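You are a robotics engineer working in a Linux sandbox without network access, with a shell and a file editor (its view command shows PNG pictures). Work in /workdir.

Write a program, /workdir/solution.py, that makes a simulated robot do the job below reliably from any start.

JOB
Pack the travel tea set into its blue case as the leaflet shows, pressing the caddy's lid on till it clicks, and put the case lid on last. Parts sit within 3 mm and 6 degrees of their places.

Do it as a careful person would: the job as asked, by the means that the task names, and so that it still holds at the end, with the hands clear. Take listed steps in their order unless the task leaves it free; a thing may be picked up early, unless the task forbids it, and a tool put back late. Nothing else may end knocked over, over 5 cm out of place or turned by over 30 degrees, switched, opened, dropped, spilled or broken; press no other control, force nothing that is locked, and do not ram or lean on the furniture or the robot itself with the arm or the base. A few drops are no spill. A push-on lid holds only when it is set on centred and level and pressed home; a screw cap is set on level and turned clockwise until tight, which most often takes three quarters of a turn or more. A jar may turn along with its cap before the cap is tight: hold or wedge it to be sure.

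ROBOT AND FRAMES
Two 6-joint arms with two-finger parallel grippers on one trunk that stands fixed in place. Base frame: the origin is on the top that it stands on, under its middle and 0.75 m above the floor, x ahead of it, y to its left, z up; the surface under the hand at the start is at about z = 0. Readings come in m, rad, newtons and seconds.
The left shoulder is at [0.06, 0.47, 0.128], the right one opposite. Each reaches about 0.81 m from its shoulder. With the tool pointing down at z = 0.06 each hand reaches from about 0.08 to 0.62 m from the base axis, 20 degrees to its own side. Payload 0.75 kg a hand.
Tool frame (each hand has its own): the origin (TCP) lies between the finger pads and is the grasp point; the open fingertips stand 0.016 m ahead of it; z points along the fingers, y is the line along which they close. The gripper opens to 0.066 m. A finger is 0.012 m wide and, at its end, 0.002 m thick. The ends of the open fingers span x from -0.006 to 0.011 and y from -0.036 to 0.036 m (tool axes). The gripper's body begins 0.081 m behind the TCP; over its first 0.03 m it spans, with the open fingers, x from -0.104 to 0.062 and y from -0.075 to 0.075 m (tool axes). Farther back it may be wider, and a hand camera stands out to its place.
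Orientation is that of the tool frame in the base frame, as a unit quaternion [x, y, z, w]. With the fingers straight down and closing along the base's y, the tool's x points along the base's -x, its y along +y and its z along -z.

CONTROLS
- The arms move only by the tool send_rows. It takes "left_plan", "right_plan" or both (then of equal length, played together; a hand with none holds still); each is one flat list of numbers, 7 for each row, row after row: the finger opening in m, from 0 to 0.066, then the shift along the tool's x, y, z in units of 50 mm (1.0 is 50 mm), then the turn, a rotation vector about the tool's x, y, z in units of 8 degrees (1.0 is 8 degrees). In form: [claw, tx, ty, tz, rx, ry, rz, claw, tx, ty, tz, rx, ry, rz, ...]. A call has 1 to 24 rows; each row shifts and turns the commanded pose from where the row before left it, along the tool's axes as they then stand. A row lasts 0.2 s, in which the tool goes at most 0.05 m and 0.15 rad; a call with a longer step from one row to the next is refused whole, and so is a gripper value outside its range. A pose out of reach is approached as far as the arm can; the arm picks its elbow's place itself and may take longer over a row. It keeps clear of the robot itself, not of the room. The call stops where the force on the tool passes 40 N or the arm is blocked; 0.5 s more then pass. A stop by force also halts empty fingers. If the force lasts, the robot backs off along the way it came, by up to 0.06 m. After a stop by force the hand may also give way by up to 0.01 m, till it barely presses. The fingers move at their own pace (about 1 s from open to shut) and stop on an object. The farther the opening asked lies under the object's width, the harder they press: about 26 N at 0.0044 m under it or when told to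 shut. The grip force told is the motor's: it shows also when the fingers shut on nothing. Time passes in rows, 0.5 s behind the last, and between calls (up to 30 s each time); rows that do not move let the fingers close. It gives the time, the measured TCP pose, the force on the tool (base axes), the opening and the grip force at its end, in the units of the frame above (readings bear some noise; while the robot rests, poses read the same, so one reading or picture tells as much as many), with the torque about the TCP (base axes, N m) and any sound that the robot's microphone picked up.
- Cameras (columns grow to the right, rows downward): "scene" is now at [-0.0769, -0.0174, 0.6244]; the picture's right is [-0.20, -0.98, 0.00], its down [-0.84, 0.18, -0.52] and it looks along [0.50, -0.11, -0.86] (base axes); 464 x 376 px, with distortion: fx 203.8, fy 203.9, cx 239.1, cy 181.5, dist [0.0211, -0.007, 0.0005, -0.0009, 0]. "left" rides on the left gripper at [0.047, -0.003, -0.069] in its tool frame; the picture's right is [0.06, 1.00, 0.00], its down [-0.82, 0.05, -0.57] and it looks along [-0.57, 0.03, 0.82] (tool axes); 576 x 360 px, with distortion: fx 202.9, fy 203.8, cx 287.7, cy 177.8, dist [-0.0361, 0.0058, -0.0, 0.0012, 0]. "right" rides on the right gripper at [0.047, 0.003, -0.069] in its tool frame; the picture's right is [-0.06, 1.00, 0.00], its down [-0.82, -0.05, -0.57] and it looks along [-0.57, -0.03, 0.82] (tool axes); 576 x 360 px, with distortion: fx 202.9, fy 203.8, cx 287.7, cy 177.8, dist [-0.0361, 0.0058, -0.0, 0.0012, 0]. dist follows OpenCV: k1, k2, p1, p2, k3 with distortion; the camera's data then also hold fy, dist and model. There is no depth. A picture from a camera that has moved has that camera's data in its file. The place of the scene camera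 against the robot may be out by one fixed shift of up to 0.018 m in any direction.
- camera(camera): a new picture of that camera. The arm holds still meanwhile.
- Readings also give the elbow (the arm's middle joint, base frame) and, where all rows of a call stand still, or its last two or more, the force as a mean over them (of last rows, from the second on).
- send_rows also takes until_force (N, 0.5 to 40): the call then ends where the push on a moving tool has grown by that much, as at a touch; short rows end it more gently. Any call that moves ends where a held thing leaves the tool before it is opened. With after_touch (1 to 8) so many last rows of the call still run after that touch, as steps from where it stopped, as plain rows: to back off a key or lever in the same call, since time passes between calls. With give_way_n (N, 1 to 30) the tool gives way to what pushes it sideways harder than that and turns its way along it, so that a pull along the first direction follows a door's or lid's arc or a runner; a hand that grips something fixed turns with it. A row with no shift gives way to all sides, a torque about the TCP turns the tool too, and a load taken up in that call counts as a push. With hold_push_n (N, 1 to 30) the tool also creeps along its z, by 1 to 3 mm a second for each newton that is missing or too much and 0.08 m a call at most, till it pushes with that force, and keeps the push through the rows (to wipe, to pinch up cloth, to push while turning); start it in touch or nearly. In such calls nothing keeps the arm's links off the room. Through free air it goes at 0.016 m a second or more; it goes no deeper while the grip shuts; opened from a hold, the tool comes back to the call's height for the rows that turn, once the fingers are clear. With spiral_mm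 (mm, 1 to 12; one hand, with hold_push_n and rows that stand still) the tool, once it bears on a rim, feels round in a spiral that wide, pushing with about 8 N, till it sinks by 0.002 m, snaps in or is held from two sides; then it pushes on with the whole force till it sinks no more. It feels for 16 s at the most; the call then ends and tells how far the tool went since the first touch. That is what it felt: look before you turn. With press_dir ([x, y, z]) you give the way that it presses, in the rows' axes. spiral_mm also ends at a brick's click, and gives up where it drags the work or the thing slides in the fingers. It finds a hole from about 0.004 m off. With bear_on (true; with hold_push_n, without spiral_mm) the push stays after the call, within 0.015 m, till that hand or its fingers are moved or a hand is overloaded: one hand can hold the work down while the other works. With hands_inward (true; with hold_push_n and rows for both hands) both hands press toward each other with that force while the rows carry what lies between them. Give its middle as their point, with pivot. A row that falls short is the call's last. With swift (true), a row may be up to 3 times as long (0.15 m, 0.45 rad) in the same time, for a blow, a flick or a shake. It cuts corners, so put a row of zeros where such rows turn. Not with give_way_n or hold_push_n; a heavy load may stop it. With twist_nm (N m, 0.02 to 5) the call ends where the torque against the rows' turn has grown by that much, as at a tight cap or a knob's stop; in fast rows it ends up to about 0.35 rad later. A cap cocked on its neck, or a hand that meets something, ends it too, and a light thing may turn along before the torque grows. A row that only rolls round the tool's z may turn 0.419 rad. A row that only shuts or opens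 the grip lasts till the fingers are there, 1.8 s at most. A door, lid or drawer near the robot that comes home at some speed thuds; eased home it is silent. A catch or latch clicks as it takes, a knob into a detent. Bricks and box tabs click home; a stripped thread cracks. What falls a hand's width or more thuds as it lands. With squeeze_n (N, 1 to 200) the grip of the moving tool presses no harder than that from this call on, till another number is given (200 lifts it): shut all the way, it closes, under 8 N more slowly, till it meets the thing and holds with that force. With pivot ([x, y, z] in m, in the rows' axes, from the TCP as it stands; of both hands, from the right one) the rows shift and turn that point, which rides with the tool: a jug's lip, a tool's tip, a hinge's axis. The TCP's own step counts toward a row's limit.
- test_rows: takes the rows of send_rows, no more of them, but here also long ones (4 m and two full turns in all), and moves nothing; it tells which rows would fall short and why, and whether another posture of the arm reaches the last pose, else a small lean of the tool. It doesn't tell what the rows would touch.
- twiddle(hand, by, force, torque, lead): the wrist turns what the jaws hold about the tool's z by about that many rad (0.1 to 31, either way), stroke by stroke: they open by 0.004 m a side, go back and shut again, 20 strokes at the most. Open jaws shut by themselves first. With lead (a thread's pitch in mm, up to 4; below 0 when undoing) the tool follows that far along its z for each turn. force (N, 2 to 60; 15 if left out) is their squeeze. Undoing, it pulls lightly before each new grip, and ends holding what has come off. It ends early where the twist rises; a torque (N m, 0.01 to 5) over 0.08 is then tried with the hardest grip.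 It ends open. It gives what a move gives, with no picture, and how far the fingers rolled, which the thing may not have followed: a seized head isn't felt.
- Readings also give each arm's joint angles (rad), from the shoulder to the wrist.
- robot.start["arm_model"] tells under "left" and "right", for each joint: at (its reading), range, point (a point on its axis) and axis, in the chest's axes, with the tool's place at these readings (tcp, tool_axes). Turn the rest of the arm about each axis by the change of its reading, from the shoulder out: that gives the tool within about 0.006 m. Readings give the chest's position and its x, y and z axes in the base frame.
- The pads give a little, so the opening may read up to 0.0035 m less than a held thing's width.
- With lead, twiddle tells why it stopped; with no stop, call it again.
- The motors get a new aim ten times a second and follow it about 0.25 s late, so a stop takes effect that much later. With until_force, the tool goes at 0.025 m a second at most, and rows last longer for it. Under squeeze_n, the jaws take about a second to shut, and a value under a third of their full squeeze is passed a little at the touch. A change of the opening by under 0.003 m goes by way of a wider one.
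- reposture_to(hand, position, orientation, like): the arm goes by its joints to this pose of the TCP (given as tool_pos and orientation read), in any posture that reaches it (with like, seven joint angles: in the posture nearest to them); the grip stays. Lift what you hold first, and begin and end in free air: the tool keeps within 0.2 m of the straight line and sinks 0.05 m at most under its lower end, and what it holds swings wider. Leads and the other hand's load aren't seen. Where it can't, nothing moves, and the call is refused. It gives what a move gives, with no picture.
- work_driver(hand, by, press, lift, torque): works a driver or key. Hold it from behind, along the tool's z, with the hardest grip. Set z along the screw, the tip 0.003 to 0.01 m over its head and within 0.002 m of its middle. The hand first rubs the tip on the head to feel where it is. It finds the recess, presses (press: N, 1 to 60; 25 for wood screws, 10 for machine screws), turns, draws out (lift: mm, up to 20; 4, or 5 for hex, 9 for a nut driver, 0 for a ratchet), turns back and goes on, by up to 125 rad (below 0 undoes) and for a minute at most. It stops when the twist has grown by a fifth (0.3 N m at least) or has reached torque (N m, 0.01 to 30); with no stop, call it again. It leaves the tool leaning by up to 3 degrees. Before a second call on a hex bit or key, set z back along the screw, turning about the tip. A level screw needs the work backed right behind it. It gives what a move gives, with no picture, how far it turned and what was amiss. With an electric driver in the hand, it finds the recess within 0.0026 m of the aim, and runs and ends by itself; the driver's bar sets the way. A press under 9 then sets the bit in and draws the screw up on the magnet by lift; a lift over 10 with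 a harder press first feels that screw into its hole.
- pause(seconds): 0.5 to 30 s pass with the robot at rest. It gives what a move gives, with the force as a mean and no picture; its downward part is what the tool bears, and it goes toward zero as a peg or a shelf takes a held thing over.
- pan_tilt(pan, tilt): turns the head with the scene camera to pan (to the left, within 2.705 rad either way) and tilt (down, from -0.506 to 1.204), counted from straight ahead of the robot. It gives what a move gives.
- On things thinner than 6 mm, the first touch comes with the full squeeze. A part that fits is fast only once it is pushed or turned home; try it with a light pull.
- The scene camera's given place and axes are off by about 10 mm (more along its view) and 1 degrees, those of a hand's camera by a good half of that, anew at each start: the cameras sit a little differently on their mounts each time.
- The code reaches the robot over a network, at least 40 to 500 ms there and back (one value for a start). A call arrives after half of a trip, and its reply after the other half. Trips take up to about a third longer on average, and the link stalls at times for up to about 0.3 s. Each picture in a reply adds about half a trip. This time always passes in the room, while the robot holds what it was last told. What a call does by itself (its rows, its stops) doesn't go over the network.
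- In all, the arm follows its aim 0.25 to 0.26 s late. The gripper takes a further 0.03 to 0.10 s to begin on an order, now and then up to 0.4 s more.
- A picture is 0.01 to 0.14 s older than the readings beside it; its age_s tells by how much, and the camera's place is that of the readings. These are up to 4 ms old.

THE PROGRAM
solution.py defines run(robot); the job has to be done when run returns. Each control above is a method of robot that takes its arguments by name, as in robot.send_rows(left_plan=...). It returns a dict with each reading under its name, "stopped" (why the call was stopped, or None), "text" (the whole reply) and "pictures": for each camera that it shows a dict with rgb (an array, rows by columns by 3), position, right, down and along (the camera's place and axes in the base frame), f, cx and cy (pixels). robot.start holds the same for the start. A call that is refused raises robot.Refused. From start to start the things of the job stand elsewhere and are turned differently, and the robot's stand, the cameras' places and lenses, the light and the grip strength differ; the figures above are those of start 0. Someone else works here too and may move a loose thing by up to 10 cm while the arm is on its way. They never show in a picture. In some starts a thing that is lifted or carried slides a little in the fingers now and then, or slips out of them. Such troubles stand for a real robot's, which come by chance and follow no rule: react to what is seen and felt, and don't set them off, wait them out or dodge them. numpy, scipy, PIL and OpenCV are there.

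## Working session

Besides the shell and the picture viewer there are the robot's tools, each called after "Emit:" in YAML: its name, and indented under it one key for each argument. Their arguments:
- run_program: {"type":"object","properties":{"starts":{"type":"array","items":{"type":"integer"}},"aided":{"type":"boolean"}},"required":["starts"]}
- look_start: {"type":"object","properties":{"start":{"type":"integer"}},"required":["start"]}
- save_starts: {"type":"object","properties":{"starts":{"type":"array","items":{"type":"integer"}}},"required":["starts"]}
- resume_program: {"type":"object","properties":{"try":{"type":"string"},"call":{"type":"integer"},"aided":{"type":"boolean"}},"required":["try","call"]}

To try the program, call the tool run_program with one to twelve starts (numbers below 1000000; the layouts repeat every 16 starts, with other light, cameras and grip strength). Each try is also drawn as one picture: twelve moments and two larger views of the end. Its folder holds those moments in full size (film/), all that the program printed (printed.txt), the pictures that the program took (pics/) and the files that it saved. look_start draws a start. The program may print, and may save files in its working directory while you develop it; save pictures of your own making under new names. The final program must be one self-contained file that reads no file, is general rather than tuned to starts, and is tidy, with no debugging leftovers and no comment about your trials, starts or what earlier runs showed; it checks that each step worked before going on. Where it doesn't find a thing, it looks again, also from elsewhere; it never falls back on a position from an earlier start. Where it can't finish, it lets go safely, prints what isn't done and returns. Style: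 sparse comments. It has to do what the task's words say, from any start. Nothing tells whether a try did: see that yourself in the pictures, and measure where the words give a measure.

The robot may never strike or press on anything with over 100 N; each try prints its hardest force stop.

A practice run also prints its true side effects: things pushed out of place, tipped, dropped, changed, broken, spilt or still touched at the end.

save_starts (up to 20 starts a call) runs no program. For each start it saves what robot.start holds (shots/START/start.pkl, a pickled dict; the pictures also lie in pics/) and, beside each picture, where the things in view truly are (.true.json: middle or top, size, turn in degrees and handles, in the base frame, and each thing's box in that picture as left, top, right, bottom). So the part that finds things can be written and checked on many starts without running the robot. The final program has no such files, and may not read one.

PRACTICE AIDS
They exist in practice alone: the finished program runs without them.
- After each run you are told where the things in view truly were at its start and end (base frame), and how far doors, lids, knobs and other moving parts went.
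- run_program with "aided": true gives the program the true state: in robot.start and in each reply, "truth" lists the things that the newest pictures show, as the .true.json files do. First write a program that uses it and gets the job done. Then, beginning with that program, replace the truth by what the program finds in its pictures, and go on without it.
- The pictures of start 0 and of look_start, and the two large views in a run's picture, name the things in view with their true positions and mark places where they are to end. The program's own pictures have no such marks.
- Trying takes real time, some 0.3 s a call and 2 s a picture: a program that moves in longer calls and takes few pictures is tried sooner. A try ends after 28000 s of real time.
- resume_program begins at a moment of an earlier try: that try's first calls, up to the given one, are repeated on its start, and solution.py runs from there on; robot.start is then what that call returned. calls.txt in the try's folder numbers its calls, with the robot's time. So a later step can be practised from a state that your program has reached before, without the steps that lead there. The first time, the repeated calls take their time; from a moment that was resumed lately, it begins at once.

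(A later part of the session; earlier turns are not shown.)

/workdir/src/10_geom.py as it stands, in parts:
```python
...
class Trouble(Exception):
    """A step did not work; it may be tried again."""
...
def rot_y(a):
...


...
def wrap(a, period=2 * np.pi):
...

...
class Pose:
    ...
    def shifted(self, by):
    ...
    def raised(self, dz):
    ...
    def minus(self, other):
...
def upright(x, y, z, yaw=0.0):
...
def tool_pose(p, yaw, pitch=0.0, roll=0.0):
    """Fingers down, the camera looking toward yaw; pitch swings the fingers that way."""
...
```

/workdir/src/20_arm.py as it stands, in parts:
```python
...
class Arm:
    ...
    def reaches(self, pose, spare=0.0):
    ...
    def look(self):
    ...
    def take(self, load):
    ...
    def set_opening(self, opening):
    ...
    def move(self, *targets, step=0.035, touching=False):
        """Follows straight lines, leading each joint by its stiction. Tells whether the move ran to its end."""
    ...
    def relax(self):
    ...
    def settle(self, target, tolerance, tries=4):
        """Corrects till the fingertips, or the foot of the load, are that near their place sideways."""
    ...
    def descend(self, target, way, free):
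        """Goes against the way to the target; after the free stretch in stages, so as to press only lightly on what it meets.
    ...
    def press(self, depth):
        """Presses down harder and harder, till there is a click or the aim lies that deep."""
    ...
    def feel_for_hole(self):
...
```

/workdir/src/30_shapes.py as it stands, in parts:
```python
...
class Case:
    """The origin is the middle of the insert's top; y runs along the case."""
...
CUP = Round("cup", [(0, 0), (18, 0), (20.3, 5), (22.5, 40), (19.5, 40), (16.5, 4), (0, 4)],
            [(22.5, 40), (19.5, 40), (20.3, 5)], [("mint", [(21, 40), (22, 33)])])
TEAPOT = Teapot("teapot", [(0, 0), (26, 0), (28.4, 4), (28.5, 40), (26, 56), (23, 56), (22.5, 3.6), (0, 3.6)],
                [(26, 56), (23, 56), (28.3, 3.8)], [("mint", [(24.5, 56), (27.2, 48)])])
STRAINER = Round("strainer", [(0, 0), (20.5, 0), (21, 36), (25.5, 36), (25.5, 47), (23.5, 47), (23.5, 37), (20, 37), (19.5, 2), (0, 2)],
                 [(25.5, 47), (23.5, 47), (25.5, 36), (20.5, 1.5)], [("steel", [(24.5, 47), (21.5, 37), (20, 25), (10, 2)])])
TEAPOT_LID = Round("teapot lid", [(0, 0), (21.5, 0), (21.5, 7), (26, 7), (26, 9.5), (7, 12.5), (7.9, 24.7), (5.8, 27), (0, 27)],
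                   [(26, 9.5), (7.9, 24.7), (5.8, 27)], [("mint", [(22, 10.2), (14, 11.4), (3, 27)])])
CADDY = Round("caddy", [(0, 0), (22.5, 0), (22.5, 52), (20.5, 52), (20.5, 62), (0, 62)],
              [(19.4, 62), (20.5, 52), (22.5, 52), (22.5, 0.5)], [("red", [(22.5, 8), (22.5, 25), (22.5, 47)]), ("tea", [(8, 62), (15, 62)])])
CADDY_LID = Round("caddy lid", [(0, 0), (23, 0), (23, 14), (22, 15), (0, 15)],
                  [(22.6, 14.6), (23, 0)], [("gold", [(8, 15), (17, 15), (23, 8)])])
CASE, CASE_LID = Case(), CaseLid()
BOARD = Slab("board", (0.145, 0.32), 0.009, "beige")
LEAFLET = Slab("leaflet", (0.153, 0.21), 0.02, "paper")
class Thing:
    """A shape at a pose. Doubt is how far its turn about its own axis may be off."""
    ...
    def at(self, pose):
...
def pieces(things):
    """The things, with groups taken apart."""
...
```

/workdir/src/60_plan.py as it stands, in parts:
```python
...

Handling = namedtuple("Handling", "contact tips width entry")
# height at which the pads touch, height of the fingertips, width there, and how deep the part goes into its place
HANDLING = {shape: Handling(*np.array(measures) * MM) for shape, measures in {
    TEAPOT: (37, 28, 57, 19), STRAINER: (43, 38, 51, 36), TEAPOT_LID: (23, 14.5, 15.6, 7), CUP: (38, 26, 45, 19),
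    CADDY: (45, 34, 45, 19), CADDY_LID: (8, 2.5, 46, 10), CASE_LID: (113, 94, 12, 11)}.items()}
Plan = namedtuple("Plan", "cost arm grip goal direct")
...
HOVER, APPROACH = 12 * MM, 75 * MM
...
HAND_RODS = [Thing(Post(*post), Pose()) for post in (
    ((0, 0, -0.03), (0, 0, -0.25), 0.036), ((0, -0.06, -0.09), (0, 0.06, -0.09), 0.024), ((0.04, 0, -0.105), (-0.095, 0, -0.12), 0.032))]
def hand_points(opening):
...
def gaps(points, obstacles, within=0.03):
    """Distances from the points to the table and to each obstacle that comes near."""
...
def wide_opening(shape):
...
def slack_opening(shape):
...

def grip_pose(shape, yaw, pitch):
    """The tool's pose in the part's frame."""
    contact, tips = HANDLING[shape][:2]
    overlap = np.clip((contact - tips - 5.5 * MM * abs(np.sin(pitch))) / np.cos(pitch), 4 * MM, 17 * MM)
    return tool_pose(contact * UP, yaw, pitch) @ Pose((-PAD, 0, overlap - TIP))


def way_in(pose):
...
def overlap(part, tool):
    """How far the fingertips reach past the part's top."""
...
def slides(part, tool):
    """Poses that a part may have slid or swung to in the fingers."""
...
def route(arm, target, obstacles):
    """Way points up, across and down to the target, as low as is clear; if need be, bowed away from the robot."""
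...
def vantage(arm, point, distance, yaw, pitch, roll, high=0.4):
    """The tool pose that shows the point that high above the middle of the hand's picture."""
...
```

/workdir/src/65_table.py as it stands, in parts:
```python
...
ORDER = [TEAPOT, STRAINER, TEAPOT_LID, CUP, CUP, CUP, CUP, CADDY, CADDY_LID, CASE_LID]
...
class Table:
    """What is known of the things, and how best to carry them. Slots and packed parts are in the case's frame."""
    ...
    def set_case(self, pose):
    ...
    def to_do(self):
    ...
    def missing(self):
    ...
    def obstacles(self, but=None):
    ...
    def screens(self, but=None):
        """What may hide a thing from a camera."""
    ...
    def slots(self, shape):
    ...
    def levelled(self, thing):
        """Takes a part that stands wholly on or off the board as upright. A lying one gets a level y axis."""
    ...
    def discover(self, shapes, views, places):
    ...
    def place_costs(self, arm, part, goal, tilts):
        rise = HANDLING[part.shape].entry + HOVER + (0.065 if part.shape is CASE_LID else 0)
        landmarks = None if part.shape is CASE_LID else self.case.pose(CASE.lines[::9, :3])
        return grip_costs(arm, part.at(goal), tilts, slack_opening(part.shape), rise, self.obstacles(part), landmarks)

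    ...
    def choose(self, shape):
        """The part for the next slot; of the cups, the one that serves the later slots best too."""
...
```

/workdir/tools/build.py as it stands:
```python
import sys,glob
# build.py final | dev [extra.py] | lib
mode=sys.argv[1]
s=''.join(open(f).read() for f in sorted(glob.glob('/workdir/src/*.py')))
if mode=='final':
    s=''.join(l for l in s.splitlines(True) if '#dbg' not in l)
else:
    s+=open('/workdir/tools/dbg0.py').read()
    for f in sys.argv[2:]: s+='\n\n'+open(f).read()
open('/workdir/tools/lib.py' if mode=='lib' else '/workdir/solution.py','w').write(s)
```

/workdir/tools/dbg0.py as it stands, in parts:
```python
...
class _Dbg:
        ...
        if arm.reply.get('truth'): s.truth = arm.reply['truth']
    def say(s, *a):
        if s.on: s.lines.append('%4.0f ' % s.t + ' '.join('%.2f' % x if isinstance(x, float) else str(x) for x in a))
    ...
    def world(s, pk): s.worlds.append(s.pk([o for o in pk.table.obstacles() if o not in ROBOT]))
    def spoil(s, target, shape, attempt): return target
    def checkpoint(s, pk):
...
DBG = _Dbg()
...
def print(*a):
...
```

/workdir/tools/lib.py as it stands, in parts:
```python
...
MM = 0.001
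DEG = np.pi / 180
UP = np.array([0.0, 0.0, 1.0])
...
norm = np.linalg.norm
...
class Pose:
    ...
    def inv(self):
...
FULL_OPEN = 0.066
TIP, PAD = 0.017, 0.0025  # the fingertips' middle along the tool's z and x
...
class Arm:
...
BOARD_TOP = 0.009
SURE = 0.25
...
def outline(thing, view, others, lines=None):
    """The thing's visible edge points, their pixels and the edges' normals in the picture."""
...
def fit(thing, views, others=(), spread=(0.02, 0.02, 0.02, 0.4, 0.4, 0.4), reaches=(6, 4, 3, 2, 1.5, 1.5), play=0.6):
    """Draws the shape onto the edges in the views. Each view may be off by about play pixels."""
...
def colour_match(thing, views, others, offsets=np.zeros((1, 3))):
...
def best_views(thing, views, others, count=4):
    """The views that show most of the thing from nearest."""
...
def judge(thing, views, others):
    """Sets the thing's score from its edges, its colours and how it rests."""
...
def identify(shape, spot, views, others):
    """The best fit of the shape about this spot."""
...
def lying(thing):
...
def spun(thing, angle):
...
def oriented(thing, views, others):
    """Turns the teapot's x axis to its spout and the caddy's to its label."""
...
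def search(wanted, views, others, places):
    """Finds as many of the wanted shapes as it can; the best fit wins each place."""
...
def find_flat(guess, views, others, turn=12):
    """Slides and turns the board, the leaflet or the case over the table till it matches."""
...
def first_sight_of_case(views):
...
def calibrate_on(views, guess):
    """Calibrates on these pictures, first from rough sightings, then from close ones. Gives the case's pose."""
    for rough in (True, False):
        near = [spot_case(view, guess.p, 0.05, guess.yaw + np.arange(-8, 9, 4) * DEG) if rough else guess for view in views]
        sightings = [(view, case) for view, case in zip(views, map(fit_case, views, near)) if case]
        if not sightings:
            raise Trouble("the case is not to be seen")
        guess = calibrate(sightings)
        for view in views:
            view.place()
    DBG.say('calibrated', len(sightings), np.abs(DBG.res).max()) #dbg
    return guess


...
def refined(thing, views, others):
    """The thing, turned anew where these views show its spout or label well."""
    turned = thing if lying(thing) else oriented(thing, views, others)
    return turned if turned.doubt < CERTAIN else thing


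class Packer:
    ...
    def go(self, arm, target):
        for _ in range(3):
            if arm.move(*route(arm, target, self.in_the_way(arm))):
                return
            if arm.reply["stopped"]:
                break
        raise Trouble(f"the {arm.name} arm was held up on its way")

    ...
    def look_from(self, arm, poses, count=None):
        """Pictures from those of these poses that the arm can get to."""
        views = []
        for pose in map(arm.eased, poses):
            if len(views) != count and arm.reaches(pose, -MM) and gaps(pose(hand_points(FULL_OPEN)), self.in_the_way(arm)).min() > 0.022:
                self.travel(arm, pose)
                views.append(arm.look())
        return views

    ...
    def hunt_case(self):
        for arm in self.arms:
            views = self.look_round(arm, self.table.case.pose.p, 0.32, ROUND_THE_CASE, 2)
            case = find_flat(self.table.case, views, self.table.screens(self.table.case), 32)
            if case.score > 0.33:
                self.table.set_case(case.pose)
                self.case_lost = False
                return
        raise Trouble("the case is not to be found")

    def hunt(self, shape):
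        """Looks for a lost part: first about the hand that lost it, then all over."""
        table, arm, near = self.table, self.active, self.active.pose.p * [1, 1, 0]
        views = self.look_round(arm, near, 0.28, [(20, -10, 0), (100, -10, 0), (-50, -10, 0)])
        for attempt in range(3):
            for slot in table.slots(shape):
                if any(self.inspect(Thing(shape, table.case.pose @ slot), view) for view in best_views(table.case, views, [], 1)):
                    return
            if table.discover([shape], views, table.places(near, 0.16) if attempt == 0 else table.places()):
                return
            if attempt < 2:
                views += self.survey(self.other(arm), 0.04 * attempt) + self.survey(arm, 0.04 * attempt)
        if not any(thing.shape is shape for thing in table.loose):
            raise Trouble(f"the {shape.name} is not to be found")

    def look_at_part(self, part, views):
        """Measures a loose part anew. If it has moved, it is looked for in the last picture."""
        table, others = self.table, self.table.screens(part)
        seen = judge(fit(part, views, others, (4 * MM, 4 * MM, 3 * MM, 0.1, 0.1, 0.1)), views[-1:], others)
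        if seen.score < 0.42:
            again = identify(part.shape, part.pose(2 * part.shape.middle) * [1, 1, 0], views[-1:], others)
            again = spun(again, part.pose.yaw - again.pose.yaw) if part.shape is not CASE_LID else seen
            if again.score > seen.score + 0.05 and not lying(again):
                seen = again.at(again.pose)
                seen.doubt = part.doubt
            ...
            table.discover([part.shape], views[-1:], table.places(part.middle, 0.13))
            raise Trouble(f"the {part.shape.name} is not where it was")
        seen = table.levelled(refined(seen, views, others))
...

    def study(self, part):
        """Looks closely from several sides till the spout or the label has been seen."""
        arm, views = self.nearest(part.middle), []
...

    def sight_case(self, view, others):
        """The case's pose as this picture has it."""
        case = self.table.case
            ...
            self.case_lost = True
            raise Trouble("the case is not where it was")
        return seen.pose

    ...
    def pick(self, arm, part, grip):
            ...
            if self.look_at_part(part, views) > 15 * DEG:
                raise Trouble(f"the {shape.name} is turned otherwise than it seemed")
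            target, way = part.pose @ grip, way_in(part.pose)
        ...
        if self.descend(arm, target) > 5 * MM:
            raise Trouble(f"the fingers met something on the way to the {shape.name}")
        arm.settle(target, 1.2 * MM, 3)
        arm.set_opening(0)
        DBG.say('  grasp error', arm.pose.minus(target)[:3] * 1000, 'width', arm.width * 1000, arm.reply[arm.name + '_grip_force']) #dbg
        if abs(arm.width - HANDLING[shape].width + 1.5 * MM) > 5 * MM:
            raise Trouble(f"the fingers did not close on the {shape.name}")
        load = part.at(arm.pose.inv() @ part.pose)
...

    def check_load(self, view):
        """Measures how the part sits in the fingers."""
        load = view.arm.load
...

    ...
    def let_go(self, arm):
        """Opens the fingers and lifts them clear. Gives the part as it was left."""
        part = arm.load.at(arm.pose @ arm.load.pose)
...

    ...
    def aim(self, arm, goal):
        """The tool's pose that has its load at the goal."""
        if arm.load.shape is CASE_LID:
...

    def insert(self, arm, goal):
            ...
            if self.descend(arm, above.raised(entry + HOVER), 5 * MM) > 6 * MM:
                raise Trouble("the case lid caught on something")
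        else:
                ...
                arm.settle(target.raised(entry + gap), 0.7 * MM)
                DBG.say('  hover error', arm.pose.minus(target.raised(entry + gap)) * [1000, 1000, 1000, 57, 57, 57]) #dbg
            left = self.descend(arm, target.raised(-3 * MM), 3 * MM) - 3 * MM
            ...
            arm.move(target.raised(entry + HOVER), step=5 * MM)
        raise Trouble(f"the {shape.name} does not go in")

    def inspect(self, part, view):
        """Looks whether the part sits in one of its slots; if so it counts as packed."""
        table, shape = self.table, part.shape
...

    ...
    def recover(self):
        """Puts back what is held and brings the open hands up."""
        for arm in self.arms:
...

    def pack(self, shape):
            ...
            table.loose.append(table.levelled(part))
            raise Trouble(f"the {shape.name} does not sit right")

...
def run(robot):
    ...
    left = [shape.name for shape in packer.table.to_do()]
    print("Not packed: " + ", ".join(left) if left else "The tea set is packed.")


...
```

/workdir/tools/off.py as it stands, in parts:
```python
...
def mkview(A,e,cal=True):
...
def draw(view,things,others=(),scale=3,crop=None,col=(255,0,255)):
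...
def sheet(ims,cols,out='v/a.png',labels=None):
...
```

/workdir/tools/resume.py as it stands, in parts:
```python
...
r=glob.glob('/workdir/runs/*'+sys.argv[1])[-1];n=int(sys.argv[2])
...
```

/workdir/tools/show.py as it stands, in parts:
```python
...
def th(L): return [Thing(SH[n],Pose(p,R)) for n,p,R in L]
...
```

```bash
cd /workdir && cat > src/70_task.py <<'E'


# ---------------------------------------------------------------- the job

# x, y, z, yaw and pitch of the tool for pictures that cover each arm's side of the table
SURVEY = {"right": [(0.32, -0.09, 0.24, 50, -5), (0.17, -0.08, 0.27, 10, -15), (0.28, -0.36, 0.3, 0, -15), (0.35, -0.23, 0.29, 80, -15)],
          "left": [(0.36, 0.33, 0.27, 0, -15), (0.17, 0.27, 0.27, -10, -15), (0.13, 0.08, 0.27, -80, -15), (0.31, 0.14, 0.25, -45, -10)]}
ROUND_THE_CASE = [(55, 5, 0), (130, 0, -15), (-20, 10, 15)]
STEADY = (2 * MM, 2 * MM, 2 * MM, 0.012, 0.012, 0.02)
NEARBY = (3 * MM, 3 * MM, 3 * MM, 0.07, 0.07, 0.07)
CLOSE, WIDE = (5, 3, 2, 1.5, 1.5), (12, 8, 5, 3, 2, 1.5, 1.5)
CERTAIN = 10 * DEG
TRIES = 10


def refined(thing, views, others):
    """The thing, turned anew where these views show its spout or label well."""
    turned = thing if lying(thing) else oriented(thing, views, others)
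    return turned if turned.doubt < CERTAIN else thing


def measure(guesses, view, others, spread=NEARBY):
    """The best fit to one picture from these guesses."""
    fits = [fit(guess, [view], others, spread, reaches, play=0.01) for guess in guesses for reaches in (CLOSE, WIDE)]
    return max(fits, key=lambda thing: thing.score)


class Packer:
    def __init__(self, robot):
        self.arms = [Arm(robot, "right"), Arm(robot, "left")]
        self.table = Table(self.arms)
        self.active, self.watcher = self.arms[0], None
        self.origin = None
        self.case_lost = False

    def other(self, arm):
        return self.arms[1 - self.arms.index(arm)]

    def nearest(self, point):
        return min(self.arms, key=lambda arm: norm(arm.shoulder - point))

    # ---- moving and looking

    def in_the_way(self, arm):
        other = self.other(arm)
        return self.table.obstacles() + [part.at(other.pose @ part.pose) for part in [other.load, *HAND_RODS] if part]

    def go(self, arm, target):
        for _ in range(3):
            if arm.move(*route(arm, target, self.in_the_way(arm))):
                return
            if arm.reply["stopped"]:
                break
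        raise Trouble(f"the {arm.name} arm was held up on its way")

    def park(self, arm):
        target = tool_pose((0.22, -0.4 * arm.side, 0.28), 0.4 * arm.side)
        if norm(arm.pose.p - target.p) > 0.03 and not arm.load and arm is not self.watcher:
            self.go(arm, target)

    def travel(self, arm, target):
        self.park(self.other(arm))
        self.active = arm
        self.go(arm, target)

    def look_from(self, arm, poses, count=None):
        """Pictures from those of these poses that the arm can get to."""
        views = []
        self.park(self.other(arm))
        for pose in map(arm.eased, poses):
            if len(views) != count and arm.reaches(pose, -MM) and gaps(pose(hand_points(FULL_OPEN)), self.in_the_way(arm)).min() > 0.022:
                try:
                    self.travel(arm, pose)
                except Trouble as trouble:
                    print(trouble)
                views.append(arm.look())
        return views

    def look_round(self, arm, point, distance, angles, count=None, high=0.4):
        return self.look_from(arm, [vantage(arm, point, distance, yaw * arm.side, pitch, roll * arm.side, high)
                                    for yaw, pitch, roll in np.array(angles) * DEG], count)

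    def survey(self, arm, shift=0.0):
        return self.look_from(arm, [tool_pose((x - shift, y, z + shift), yaw * DEG + 12 * shift * arm.side, pitch * DEG)
                                    for x, y, z, yaw, pitch in SURVEY[arm.name]])

    # ---- finding things

    def explore(self):
        table, views = self.table, []
        for arm in self.arms:
            guess = table.case and table.case.pose
            for shift in (0.0, 0.04, 0.02):
                views += self.survey(arm, shift)
                guess = guess or first_sight_of_case(views)
                if guess:
                    break
            else:
                raise Trouble("the case is not to be seen")
            table.set_case(calibrate_on(views, guess))
            table.loose = search([CASE_LID], views, [table.case], table.places()[::5])
            views += self.look_round(arm, table.case.pose.p, 0.21, ROUND_THE_CASE)
        table.set_case(calibrate_on(views, table.case.pose))
        x, y, _ = table.case.pose.p
        table.board = find_flat(Thing(BOARD, upright(x, y, BOARD_TOP)), views, table.screens())
        table.fixed.append(find_flat(Thing(LEAFLET, Pose((x + 0.2, y, 0.138), rot_y(-60 * DEG))), views, table.screens()))
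        places = table.places()
        table.discover(ORDER[:-1], views, places[places[:, 2] == 0])
        DBG.world(self) #dbg

    def hunt_case(self):
        for arm in self.arms:
            views = self.look_round(arm, self.table.case.pose.p, 0.32, ROUND_THE_CASE, 2)
            case = find_flat(self.table.case, views, self.table.screens(self.table.case), 32)
            if case.score > 0.33:
                self.table.set_case(case.pose)
                self.case_lost = False
                return
        raise Trouble("the case is not to be found")

    def hunt(self, shape):
        """Looks for a lost part: first in the case and about the hand that lost it, then all over."""
        table, arm, near = self.table, self.active, self.active.pose.p * [1, 1, 0]
        views = self.look_round(arm, near, 0.28, [(20, -10, 0), (100, -10, 0), (-50, -10, 0)])
        for attempt in range(3):
            for slot in table.slots(shape):
                part = Thing(shape, table.case.pose @ slot)
                for view in best_views(part, views, table.screens(), 1):
                    if colour_match(part, [view], table.screens())[0] > 0.5 and self.inspect(part, view, 0.4):
                        return
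            if table.discover([shape], views, table.places(near, 0.16) if attempt == 0 else table.places()):
                return
            if attempt < 2:
                views += self.survey(self.other(arm), 0.04 * attempt) + self.survey(arm, 0.04 * attempt)
        if not any(thing.shape is shape for thing in table.loose):
            raise Trouble(f"the {shape.name} is not to be found")

    def look_at_part(self, part, views):
        """Measures a loose part anew and gives by how much its turn changed. If it has moved, it is looked for nearby."""
        table, others = self.table, self.table.screens(part)
        seen = judge(fit(part, views, others, (4 * MM, 4 * MM, 3 * MM, 0.1, 0.1, 0.1)), views[-1:], others)
        if seen.score < 0.42 and part.shape is not CASE_LID:
            afresh = identify(part.shape, part.pose(2 * part.shape.middle) * [1, 1, 0], views[-1:], others)
            if afresh.score > seen.score + 0.05 and not lying(afresh):
                seen = spun(afresh, part.pose.yaw - afresh.pose.yaw)
                seen.doubt = part.doubt
        DBG.seen(views[-1].arm, 'look', part, seen, views[-1], others) #dbg
        if seen.score < SURE + 0.03 or norm(seen.middle - part.middle) > 8 * MM:
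            table.loose.remove(part)
            table.discover([part.shape], views[-1:], table.places(part.middle, 0.13))
            raise Trouble(f"the {part.shape.name} is not where it was")
        seen = table.levelled(refined(seen, views, others))
        turn = norm(seen.pose.minus(part.pose)[3:])
        part.pose, part.doubt = seen.pose, seen.doubt
        return turn

    def study(self, part):
        """Looks closely from several sides till the spout or the label has been seen."""
        arm, views = self.nearest(part.middle), []
        for turn in (180, 60, 300):
            if part.doubt < CERTAIN or lying(part):
                return
            sides = [tool_pose(part.middle + rise * UP, part.pose.yaw + (turn + off) * DEG) for rise in (0.1, 0.15) for off in (0, 30, -30)]
            views += self.look_from(arm, sides, 1)
            if views:
                self.look_at_part(part, views)

    def sight_case(self, view, others):
        """The case's pose as this picture has it."""
        case, others = self.table.case, others + self.table.screens(self.table.case)
        seen = fit(case, [view], others, STEADY, CLOSE, play=0.01)
        if seen.score < 0.4:
            again = measure([case], view, others, (8 * MM, 8 * MM, 2 * MM, 0.012, 0.012, 0.06))
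            seen = again if again.score > seen.score + 0.05 else seen
        DBG.seen(view.arm, 'case', case, seen, view, others) #dbg
        if seen.score < 0.22:
            self.case_lost = True
            raise Trouble("the case is not where it was")
        if norm(seen.pose(CASE.hull) - case.hull, axis=1).max() > 4 * MM:
            self.table.set_case(seen.pose)
        return seen.pose

    # ---- picking up

    def pick(self, arm, part, grip):
        shape, views = part.shape, []
        self.travel(arm, (part.pose @ grip).shifted(APPROACH * way_in(part.pose)))
        for _ in range(2):
            views.append(arm.look())
            if self.look_at_part(part, views) > 15 * DEG:
                raise Trouble(f"the {shape.name} is turned otherwise than it seemed")
            target, way = part.pose @ grip, way_in(part.pose)
            if len(views) == 1:
                arm.move(target.shifted((overlap(part, target) + 0.014) * way), step=0.015)
        arm.opening = wide_opening(shape)
        arm.settle(target.shifted((overlap(part, target) + 6 * MM) * way), 1.5 * MM)
        if arm.descend(target, way, 6 * MM) > 5.5 * MM:
            raise Trouble(f"the fingers met something on the way to the {shape.name}")
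        arm.settle(target, 1.5 * MM, 3)
        arm.set_opening(0)
        DBG.say('  grasp error', arm.pose.minus(target)[:3] * 1000, 'width', arm.width * 1000, arm.reply[arm.name + '_grip_force']) #dbg
        if abs(arm.width - HANDLING[shape].width + 1.5 * MM) > 5 * MM:
            raise Trouble(f"the fingers did not close on the {shape.name}")
        load = part.at(arm.pose.inv() @ part.pose)
        load.pose.p[1] -= load.pose(HANDLING[shape].contact * UP)[1]
        self.table.loose.remove(part)
        self.origin = part.pose
        arm.take(load)
        arm.move(arm.pose.raised(0.02), step=6 * MM)
        self.check_load(arm.look())

    def check_load(self, view):
        """Measures how the part sits in the fingers."""
        load = view.arm.load
        held = load.at(view.tool @ load.pose)
        seen = measure([held], view, ())
        if seen.score < 0.45 or norm(seen.middle - held.middle) > 3 * MM:
            seen = measure([seen, *slides(held, view.tool)], view, ())
        seen = refined(seen, [view], ())
        DBG.seen(view.arm, 'hand', held, seen, view, ()) #dbg
        if seen.score < 0.2:
            return held
        load.pose = view.tool.inv() @ seen.pose
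        return seen

    # ---- setting down

    def let_go(self, arm):
        """Opens the fingers and lifts them clear. Gives the part as it was left."""
        part = arm.load.at(arm.pose @ arm.load.pose)
        arm.load = None
        arm.set_opening(slack_opening(part.shape))
        arm.move(arm.pose.raised(max(overlap(part, arm.pose), 0.012) + 0.012), step=6 * MM)
        arm.opening = FULL_OPEN
        arm.move(arm.pose.raised(0.025))
        return part

    def put_down(self, arm, goal):
        self.travel(arm, goal.raised(0.02) @ arm.load.pose.inv())
        self.check_load(arm.look())
        target = goal @ arm.load.pose.inv()
        arm.settle(target.raised(8 * MM), 2 * MM)
        arm.descend(target.raised(-5 * MM), UP, 6 * MM)
        self.table.loose.append(self.table.levelled(self.let_go(arm)))

    def post_watcher(self, arm):
        """The case lid hides the case from the hand that holds it, so the other hand looks in from low beside it."""
        corner = self.table.case.pose(np.r_[Case.INSERT * [-1, -arm.side], 0])
        if not self.look_round(arm, corner, 0.22, [(yaw, pitch, 0) for pitch in (20, 12) for yaw in (40, 55, 25, 70)], 1, 0.28):
            raise Trouble("the case can't be watched")
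        self.watcher = arm

    def aim(self, arm, goal):
        """The tool's pose that has its load at the goal."""
        view = arm.look()
        seen = self.check_load(view)
        if self.watcher:
            view = self.watcher.look()
            before, seen = seen, measure([seen], view, [self.table.case], STEADY)
            DBG.seen(view.arm, 'watch', before, seen, view, [self.table.case]) #dbg
        return self.sight_case(view, [seen]) @ goal @ seen.pose.inv() @ arm.pose

    def insert(self, arm, goal):
        shape = arm.load.shape
        entry = HANDLING[shape].entry
        self.travel(arm, (self.table.case.pose @ goal).raised(entry + clearance(shape)) @ arm.load.pose.inv())
        if shape is CASE_LID:
            target = self.aim(arm, goal)
            arm.settle(target.raised(entry + clearance(shape) - 5 * MM), 2 * MM)
            if arm.descend(target.raised(entry + HOVER), UP, 0) > 5.5 * MM:
                raise Trouble("the case lid caught on something")
        for attempt in range(6):
            for _ in range(3):
                target = self.aim(arm, goal)
                target = DBG.spoil(target, shape, attempt) #dbg
                arm.settle(target.raised(entry + 5 * MM), HANDLING[shape].play / 2)
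                DBG.say('  hover error', arm.pose.minus(target.raised(entry + 5 * MM)) * [1000, 1000, 1000, 57, 57, 57]) #dbg
                if _ > 0:
                    break
            arm.clicked = False
            left = arm.descend(target.raised(-3 * MM), UP, 5 * MM) - 3 * MM
            DBG.say('  left', left * 1000) #dbg
            if left > entry - 3 * MM and attempt > 0:
                arm.feel_for_hole()
                left = (arm.pose.p - target.p)[2]
                DBG.say('  spiral', arm.pose.minus(target)[:3] * 1000, arm.force) #dbg
                if 3 * MM < left < entry - 2 * MM:
                    left = arm.descend(arm.pose.raised(-left - 3 * MM), UP, 0) - 3 * MM
            if shape is CADDY_LID and left < entry - 2 * MM:
                arm.press(12 * MM)
                return self.let_go(arm)
            if left < 3 * MM or arm.clicked and shape is CADDY_LID:
                return self.let_go(arm)
            arm.move(target.raised(entry + HOVER), step=5 * MM)
        raise Trouble(f"the {shape.name} does not go in")

    def press_home(self, arm, lid):
        """Presses on the middle of the caddy's lid with the shut fingertips."""
        touch = Pose(lid.pose(CADDY_LID.height * UP), arm.pose.R) @ Pose((-PAD, 0, -TIP))
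        arm.set_opening(0)
        arm.settle(touch.raised(6 * MM), 1.5 * MM)
        arm.move(touch, step=3 * MM, touching=True)
        arm.press(36 * MM)
        arm.move(touch.raised(0.04), step=8 * MM)
        arm.set_opening(FULL_OPEN)

    def locate(self, part, view):
        """Measures a part at the case against it. Gives the part, the case's pose and how far the part is off the nearest slot."""
        table, shape = self.table, part.shape
        slot = min(table.slots(shape), key=lambda s: norm((table.case.pose @ s).p - part.pose.p))
        seated = part.at(upright(*(table.case.pose @ slot).p, part.pose.yaw))
        seen = refined(measure([part, seated], view, table.screens()), [view], table.screens())
        DBG.seen(view.arm, 'set', part, seen, view, table.screens()) #dbg
        case = self.sight_case(view, [seen])
        table.set_case(case)
        return seen.at(case.inv() @ seen.pose), slot

    def inspect(self, part, view, sure=SURE):
        """Looks whether the part sits in one of its slots; if so it counts as packed."""
        table, shape = self.table, part.shape
        local, slot = self.locate(part, view)
        part.pose, part.doubt = table.case.pose @ local.pose, local.doubt
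        offset = local.middle - slot(shape.middle)
        turn = abs(wrap(local.pose.yaw - slot.yaw)) if shape in (TEAPOT, CADDY) else 0
        DBG.say('  seated', offset * 1000, local.pose.tilt / DEG, turn / DEG) #dbg
        if shape is CADDY_LID:
            if not view.arm.clicked and local.score > sure and norm(offset[:2]) < 3 * MM and offset[2] < 8 * MM and local.pose.tilt < 9 * DEG:
                self.press_home(view.arm, part)
            seated = view.arm.clicked and norm(offset[:2]) < 8 * MM
        else:
            seated = local.score > sure and norm(offset[:2]) < 3 * MM and abs(offset[2]) < 3 * MM and local.pose.tilt < 5.5 * DEG and turn < 4 * DEG
        if seated:
            table.packed.append(part.at(upright(*local.pose(2 * shape.middle)[:2], slot.p[2], local.pose.yaw)))
            table.set_case(table.case.pose)
        return seated

    def audit(self):
        """Looks the packed parts over; one that is no longer in its place has to be done again."""
        table = self.table
        views = self.look_round(self.active, table.case.pose.p, 0.24, ROUND_THE_CASE, 1)
        for view in views:
            case = self.sight_case(view, [])
            placed = pieces([table.case.at(case)])
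            for part, there in zip(list(table.packed), placed[1:]):
                others = [thing for thing in placed if thing is not there]
                seen = fit(there, [view], others, STEADY, (2, 1.5, 1.5), play=0.01)
                DBG.say('  audit', part.shape.name, seen.score, seen.support, len(outline(there, view, others)[0]), colour_match(there, [view], others)[0], (seen.middle - there.middle) * 1000) #dbg

    # ---- the steps

    def recover(self):
        """Puts back what is held and brings the open hands up."""
        self.watcher = None
        for arm in self.arms:
            arm.relax()
            if arm.load:
                self.put_down(arm, self.origin)
            if arm.opening < arm.width - 2 * MM:
                arm.set_opening(arm.width + 0.01)
            if arm.opening < FULL_OPEN:
                arm.move(arm.pose.raised(0.06), step=0.01)
                arm.set_opening(FULL_OPEN)

    def pack(self, shape):
        table = self.table
        if self.case_lost:
            self.hunt_case()
        if shape in table.missing():
            self.hunt(shape)
        if not any(thing.shape is shape for thing in table.loose):
            return
        if shape is CASE_LID:
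            self.audit()
        part = table.choose(shape)
        self.study(part)
        plan = table.plan(part)
        DBG.plan(table, part, plan) #dbg
        arm = plan.arm
        arm.tried += [part.pose @ plan.grip] + ([table.case.pose @ plan.goal @ plan.grip] if plan.direct else [])
        if shape is CASE_LID:
            self.post_watcher(self.other(arm))
        self.pick(arm, part, plan.grip)
        if not plan.direct:
            return self.put_down(arm, plan.goal)
        part = self.insert(arm, plan.goal)
        if not self.inspect(part, (self.watcher or arm).look()):
            table.loose.append(table.levelled(part))
            raise Trouble(f"the {shape.name} does not sit right")
        for arm in self.arms:
            arm.tried = []

    def work(self):
        tries = {}
        while self.table.to_do():
            shape, left = self.table.to_do()[0], len(self.table.to_do())
            tries[left] = tries.get(left, 0) + 1
            if tries[left] > TRIES:
                return
            try:
                self.recover()
                DBG.checkpoint(self) #dbg
                self.pack(shape)
            except Trouble as trouble:
                print(trouble)

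    def finish(self):
        for _ in range(3):
            try:
                self.recover()
                for arm in (self.active, self.other(self.active)):
                    self.park(arm)
                return
            except Trouble as trouble:
                print(trouble)


def run(robot):
    packer = Packer(robot)
    try:
        packer.explore()
        packer.work()
    except Trouble as trouble:
        print(trouble)
    packer.finish()
    left = [shape.name for shape in packer.table.to_do()]
    print("Not packed: " + ", ".join(left) if left else "The tea set is packed.")
E
python3 - <<'E'
def sub(f,a,b,n=1):
    s=open(f).read();assert s.count(a)>=1,(f,a);open(f,'w').write(s.replace(a,b) if n==0 else s.replace(a,b,n))
f='src/60_plan.py'
sub(f,'"contact tips width entry")','"contact tips width entry play")')
sub(f,"# height at which the pads touch, height of the fingertips, width there, and how deep the part goes into its place",
"# height at which the pads touch, height of the fingertips, width there, how deep the part goes into its place, and its play there")
sub(f,"""    TEAPOT: (37, 28, 57, 19), STRAINER: (43, 38, 51, 36), TEAPOT_LID: (23, 14.5, 15.6, 7), CUP: (38, 26, 45, 19),
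    CADDY: (45, 34, 45, 19), CADDY_LID: (8, 2.5, 46, 10), CASE_LID: (113, 94, 12, 11)}.items()}""",
"""    TEAPOT: (37, 28, 57, 19, 2), STRAINER: (43, 38, 51, 36, 2), TEAPOT_LID: (23, 14.5, 15.6, 7, 1.8), CUP: (38, 26, 45, 19, 2.6),
    CADDY: (45, 34, 45, 19, 1.4), CADDY_LID: (8, 2.5, 46, 10, 1.4), CASE_LID: (113, 94, 12, 11, 1.5)}.items()}""")
sub(f,"def grip_pose(","""def clearance(shape):
    \"\"\"How high over its place a part is brought in; the case lid has to clear what is packed.\"\"\"
    return 85 * MM if shape is CASE_LID else HOVER


def grip_pose(""")
sub('src/65_table.py',"HANDLING[part.shape].entry + HOVER + (0.065 if part.shape is CASE_LID else 0)","HANDLING[part.shape].entry + clearance(part.shape)")
sub('tools/dbg0.py',"    def say(s, *a):","""    def reply(s, r):
        if 'heard' in r.get('text', ''): s.say('   CAMTEXT', r['text'][-200:])
        if r.get('truth'): s.truth = r['truth']
    def say(s, *a):""")
E
python3 tools/build.py dev && python3 tools/undef.py; python3 tools/resume.py 012_start2 323 && sed -n 322,326p runs/012_start2/calls.txt | cut -c1-150; head -3 runs/012_start2/calls.txt | cut -c1-150
```

```text
unused globals ['Handling', '_', 'Post']
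unused methods ['restore']
unknown attrs set()
322 559.0 s send_rows
323 559.4 s camera
324 562.2 s send_rows
325 562.7 s camera
326 565.1 s send_rows
1 3.0 s send_rows
2 6.0 s send_rows
3 6.4 s camera
```

Emit:
resume_program:
  try: "012_start2"
  call: 323
  aided: true

```text
start 2: the program ran to its end; ended at 656 s after 65 calls; force stops 0; side effects: none; picture: runs/013_start2/film.png
truly, at the start (base frame, m): green tea cup middle [0.164, 0.033, 0.029], turned 93.0 degrees; green tea cup middle [0.145, -0.218, 0.026], turned -97.0 degrees; green tea cup middle [0.165, -0.127, 0.029], turned -168.0 degrees; green tea cup middle [0.3, 0.125, 0.029], turned -90.0 degrees; green travel teapot middle [0.385, 0.216, 0.037], turned -176.0 degrees; steel tea strainer middle [0.385, 0.125, 0.033], turned -90.0 degrees; green teapot lid middle [0.216, 0.175, 0.023], turned 135.0 degrees; red tea caddy middle [0.227, 0.062, 0.04], turned 105.0 degrees; blue case lid middle [0.3, -0.28, 0.069], turned 0.0 degrees; gold caddy lid middle [0.105, 0.153, 0.008], turned 119.0 degrees; tea set case middle [0.35, -0.04, 0.023], turned -90.0 degrees; tea set work board middle [0.3, -0.07, 0.005], turned -90.0 degrees; wooden bead middle [0.243, 0.28, 0.021], turned 10.0 degrees; wooden bead middle [0.251, 0.293, 0.021], turned 135.0 degrees; wooden bead middle [0.229, 0.287, 0.021], turned -14.0 degrees; wooden bead middle [0.257, 0.307, 0.021], turned -100.0 degrees
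truly, at the end (base frame, m): blue case lid middle [0.351, -0.038, 0.087], turned 89.0 degrees; case lid middle [0.234, 0.331, 0.029], turned to -0.0 degrees (shut 0.0, open 170.0); bead case middle [0.234, 0.331, 0.021], turned -117.0 degrees; upper notebook cover middle [0.287, 0.363, 0.014], turned to -0.0 degrees (shut 0.0, open 178.0); notebook middle [0.287, 0.363, 0.01], turned -72.0 degrees; lower notebook cover middle [0.286, 0.361, 0.007], turned to -0.0 degrees (shut 0.0, open 178.0); notebook middle [0.286, 0.361, 0.003], turned -73.0 degrees; scribble pad middle [0.245, -0.5, 0.004], turned -98.0 degrees; tissue roll middle [0.409, 0.482, 0.05], turned -82.0 degrees; marker cap middle [0.484, 0.414, 0.06], turned -168.0 degrees; marker cap middle [0.5, 0.42, 0.05], turned -160.0 degrees; blue jumbo whiteboard marker middle [0.489, 0.366, 0.043], turned -168.0 degrees; plastic spatula middle [0.479, 0.357, 0.033], turned -149.0 degrees; marker cap middle [0.479, 0.351, 0.017], turned -87.0 degrees; marker cap middle [0.481, 0.37, 0.013], turned -89.0 degrees; blue pocket whiteboard marker middle [0.505, 0.378, 0.039], turned -160.0 degrees
truly, parts that move: case lid turns from 0 (shut) to 170 (open) degrees: -0 at the start, -0 to -0 on the way, -0 at the end; upper notebook cover turns from 0 (shut) to 178 (open) degrees: -0 at the start, -0 to -0 on the way, -0 at the end; lower notebook cover turns from 0 (shut) to 178 (open) degrees: -0 at the start, -0 to -0 on the way, -0 at the end
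[]
real 141 s, cpu 5 s, 16 pictures, 49 calls, t=656
```

```bash
cd /workdir && cat runs/013_start2/debug.txt | cut -c1-170
```

```text
   0 checkpoint 323 case lid
 563   #0 case case s=0.48 n=430 [ 1.8  1.8 -0.1] [ 0.5 -0.3 -0.0]
 563   audit teapot 0.33 28.95 77 0.44 [-0.3 -0.4 -0.7]
 563   audit strainer 0.26 19.80 41 0.00 [0.4 0.0 1.8]
 563   audit teapot lid 0.35 47.65 126 0.95 [ 0.4  0.9 -1.0]
 563   audit cup 0.64 73.18 103 0.80 [ 0.7  0.3 -1.3]
 563   audit cup 0.62 68.49 98 0.85 [-0.0  0.3 -0.6]
 563   audit cup 0.71 85.08 105 0.93 [-0.1  0.4 -1.0]
 563   audit cup 0.64 34.34 44 0.85 [ 0.3 -0.0 -0.0]
 563   audit caddy 0.34 24.85 62 0.07 [ 0.6 -0.5 -0.6]
 563   audit caddy lid 0.39 30.41 60 0.88 [-1.3 -1.5 -0.5]
 563 PLAN case lid at [ 298.2 -281.7    8.8] tilt 0 right cost 0.8 pitch -9 yaw 0->90 direct
 574   #2 look case lid s=0.74 n=79 [0.8 1.2 0.4] [-0.0 -0.0  0.1]
 577   #3 look case lid s=0.73 n=138 [0.4 0.3 0.1] [0.1 0.0 0.0]
 580    down 0.00 [-1.7 -1.4 -1.2] [-0.6  0.8 -5.0]
 584   grasp error [-0.3 -0.0 -1.9] width 8.20 33.30
 586   #4 hand case lid s=0.49 n=20 [0.9 0.5 0.6] [ 0.4 -0.4  0.3] [ 1.3  0.1 -2.3]
 592   #5 hand case lid s=0.57 n=23 [ 0.1  0.0 -0.4] [-0.1 -0.1 -0.2] [ 1.2  0.0 -1.8]
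 592   #6 watch case lid s=0.53 n=70 [ 0.4 -0.7  1.1] [0.2 0.0 0.0]
 592   #6 case case s=0.45 n=251 [2.2 1.1 0.5] [-0.1  0.0 -0.2]
 598    down 57.82 [-0.4  0.3 60.0] [ 9.3 14.4  4.1]
 600    down 48.18 [-0.1 -0.1 50.5] [ 9.7 12.4  2.5]
 602    down 38.55 [ 0.5 -0.3 36.0] [11.0 13.4  2.5]
 603    down 28.91 [ 0.3 -0.3 29.0] [10.2 13.2  1.5]
 605    down 19.27 [ 0.3 -0.2 19.1] [ 9.3 13.5  2.2]
 607    down 9.64 [ 0.6  0.5 12.1] [ 9.0 11.5  1.1]
 609    down 0.00 [ 0.3 -0.2  0.4] [ 8.6 12.1  0.2]
 609   #7 hand case lid s=0.56 n=23 [-0.1  0.0 -0.1] [-0.1  0.1  0.2] [ 1.1  0.1 -1.7]
 609   #8 watch case lid s=0.37 n=67 [ 0.0 -0.6 -0.4] [ 0.8 -0.2 -0.1]
 609   #8 case case s=0.66 n=68 [1.5 2.0 1.7] [ 0.5  0.4 -0.3]
 615   hover error [ 1.0  0.5 -1.1  0.1  0.2 -0.5]
 615   #9 hand case lid s=0.59 n=24 [ 0.1  0.3 -0.0] [-0.0 -0.0 -0.0] [ 0.8  0.0 -1.6]
 615   #10 watch case lid s=0.42 n=78 [ 0.9 -2.0  0.2] [ 0.5 -0.4 -0.0]
 615   #10 case case s=0.76 n=66 [ 0.5 -0.2  1.4] [ 0.2  0.4 -0.0]
 622   hover error [ 1.6  0.1 -2.2  0.0 -0.1 -0.2]
 623    down 5.92 [-1.3  1.8 12.6] [ 6.7 10.4  4.8]
 624   left 9.58
 626   #11 hand case lid s=0.56 n=22 [ 0.6 -0.3  0.1] [-0.6 -0.7  0.0] [ 0.5  0.2 -1.7]
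 626   #12 watch case lid s=0.39 n=72 [ 0.9 -1.2  0.3] [ 0.8 -0.3 -0.2]
 626   #12 case case s=0.66 n=69 [ 0.2 -0.1  1.7] [0.5 0.2 0.1]
 632   hover error [-0.8 -0.0  0.1  0.2  0.2  0.3]
 632   #13 hand case lid s=0.52 n=20 [ 0.0  0.0 -0.0] [-0.0 -0.0 -0.1] [ 0.4  0.1 -1.6]
 632   #14 watch case lid s=0.43 n=79 [ 0.8 -1.8  0.9] [ 0.6 -0.4 -0.1]
 632   #14 case case s=0.57 n=59 [ 1.0 -0.6  0.4] [-0.0  0.0  0.1]
 638   hover error [ 0.5 -0.7 -0.6 -0.6 -0.0 -0.1]
 640    down 6.71 [0.5 0.4 7.0] [ 6.3  9.6 -0.5]
 642    down 0.00 [0.7 0.2 4.3] [ 3.4  3.4 10.9]
 643   left 1.32
 648   #15 set case lid s=0.48 n=83 [ 2.7 -2.8 -1.1] [ 1.1 -0.8  0.3]
 648   #15 case case s=0.70 n=30 [ 0.9 -0.3  0.6] [0.1 0.1 0.1]
 648   seated [ 2.6 -0.2 -0.9] 0.98 0.00
 656 PRINT []
 656 PRINT real 141 s, cpu 5 s, 16 pictures, 49 calls, t=656
```

View /workdir/runs/013_start2/film.png

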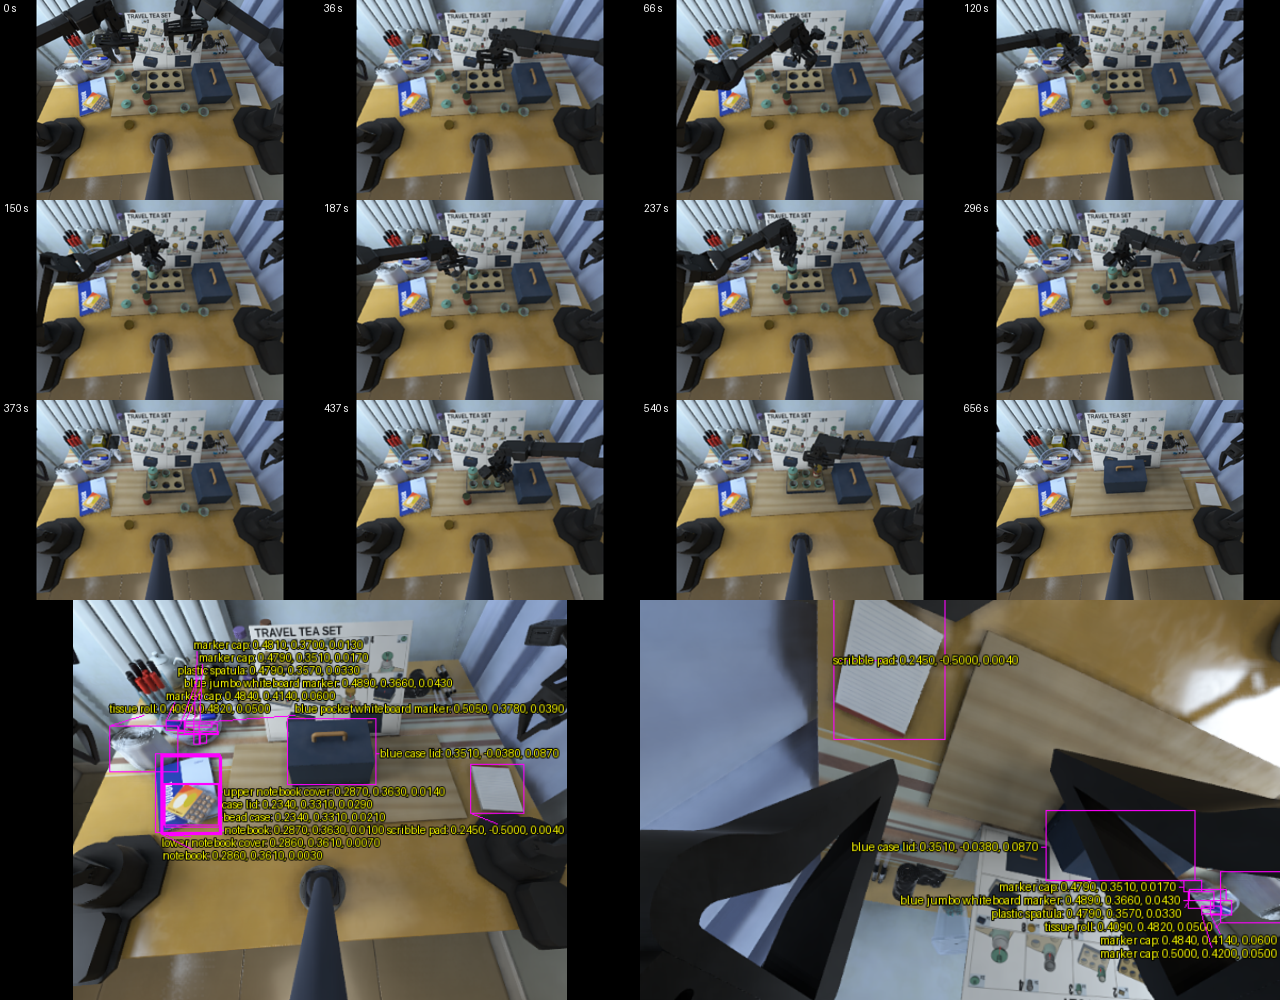

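```bash
cd /workdir && cat > /tmp/r.py <<'E'
import sys;sys.path.insert(0,'/workdir/tools')
from show import *
d,A=load('runs/013_start2');ims=[]
for n,dr in ((6,1),(14,0),(14,1),(15,0)):
    v=mkview(A,d['log'][n]);F=[f for f in d['fits'] if f['n']==n]
    v.rgb=(255*(v.rgb/255.)**0.6).astype(np.uint8)
    T=[t for f in F for t in th(f['after'])]
    im=draw(v,T if dr else [],scale=3)
    ims.append(im[60:560,520:1220])
sheet(ims,2)
print([t for t in d['log'][15]['truth'] if 'case' in t['name'] and 'bead' not in t['name']])
E
python3 /tmp/r.py
```

```text
[{'name': 'blue case lid', 'centre': [0.351, -0.038, 0.087], 'size': [0.216, 0.148, 0.119], 'yaw': 89.0, 'tilt': 0, 'foot_top_z': [0.027, 0.146], 'handles': [[0.351, -0.038, 0.138]]}, {'name': 'tea set case', 'centre': [0.35, -0.039, 0.023], 'size': [0.216, 0.148, 0.028], 'yaw': -91.0, 'tilt': 0, 'foot_top_z': [0.009, 0.037]}, {'name': 'case lid', 'centre': [0.234, 0.331, 0.029], 'handles': [[0.197, 0.351, 0.029]], 'moves': 'turns', 'axis': [-0.89, 0.45, 0.0], 'pivot': [0.259, 0.379, 0.029], 'now': -0.0, 'shut_open': [0.0, 170.0]}]
```

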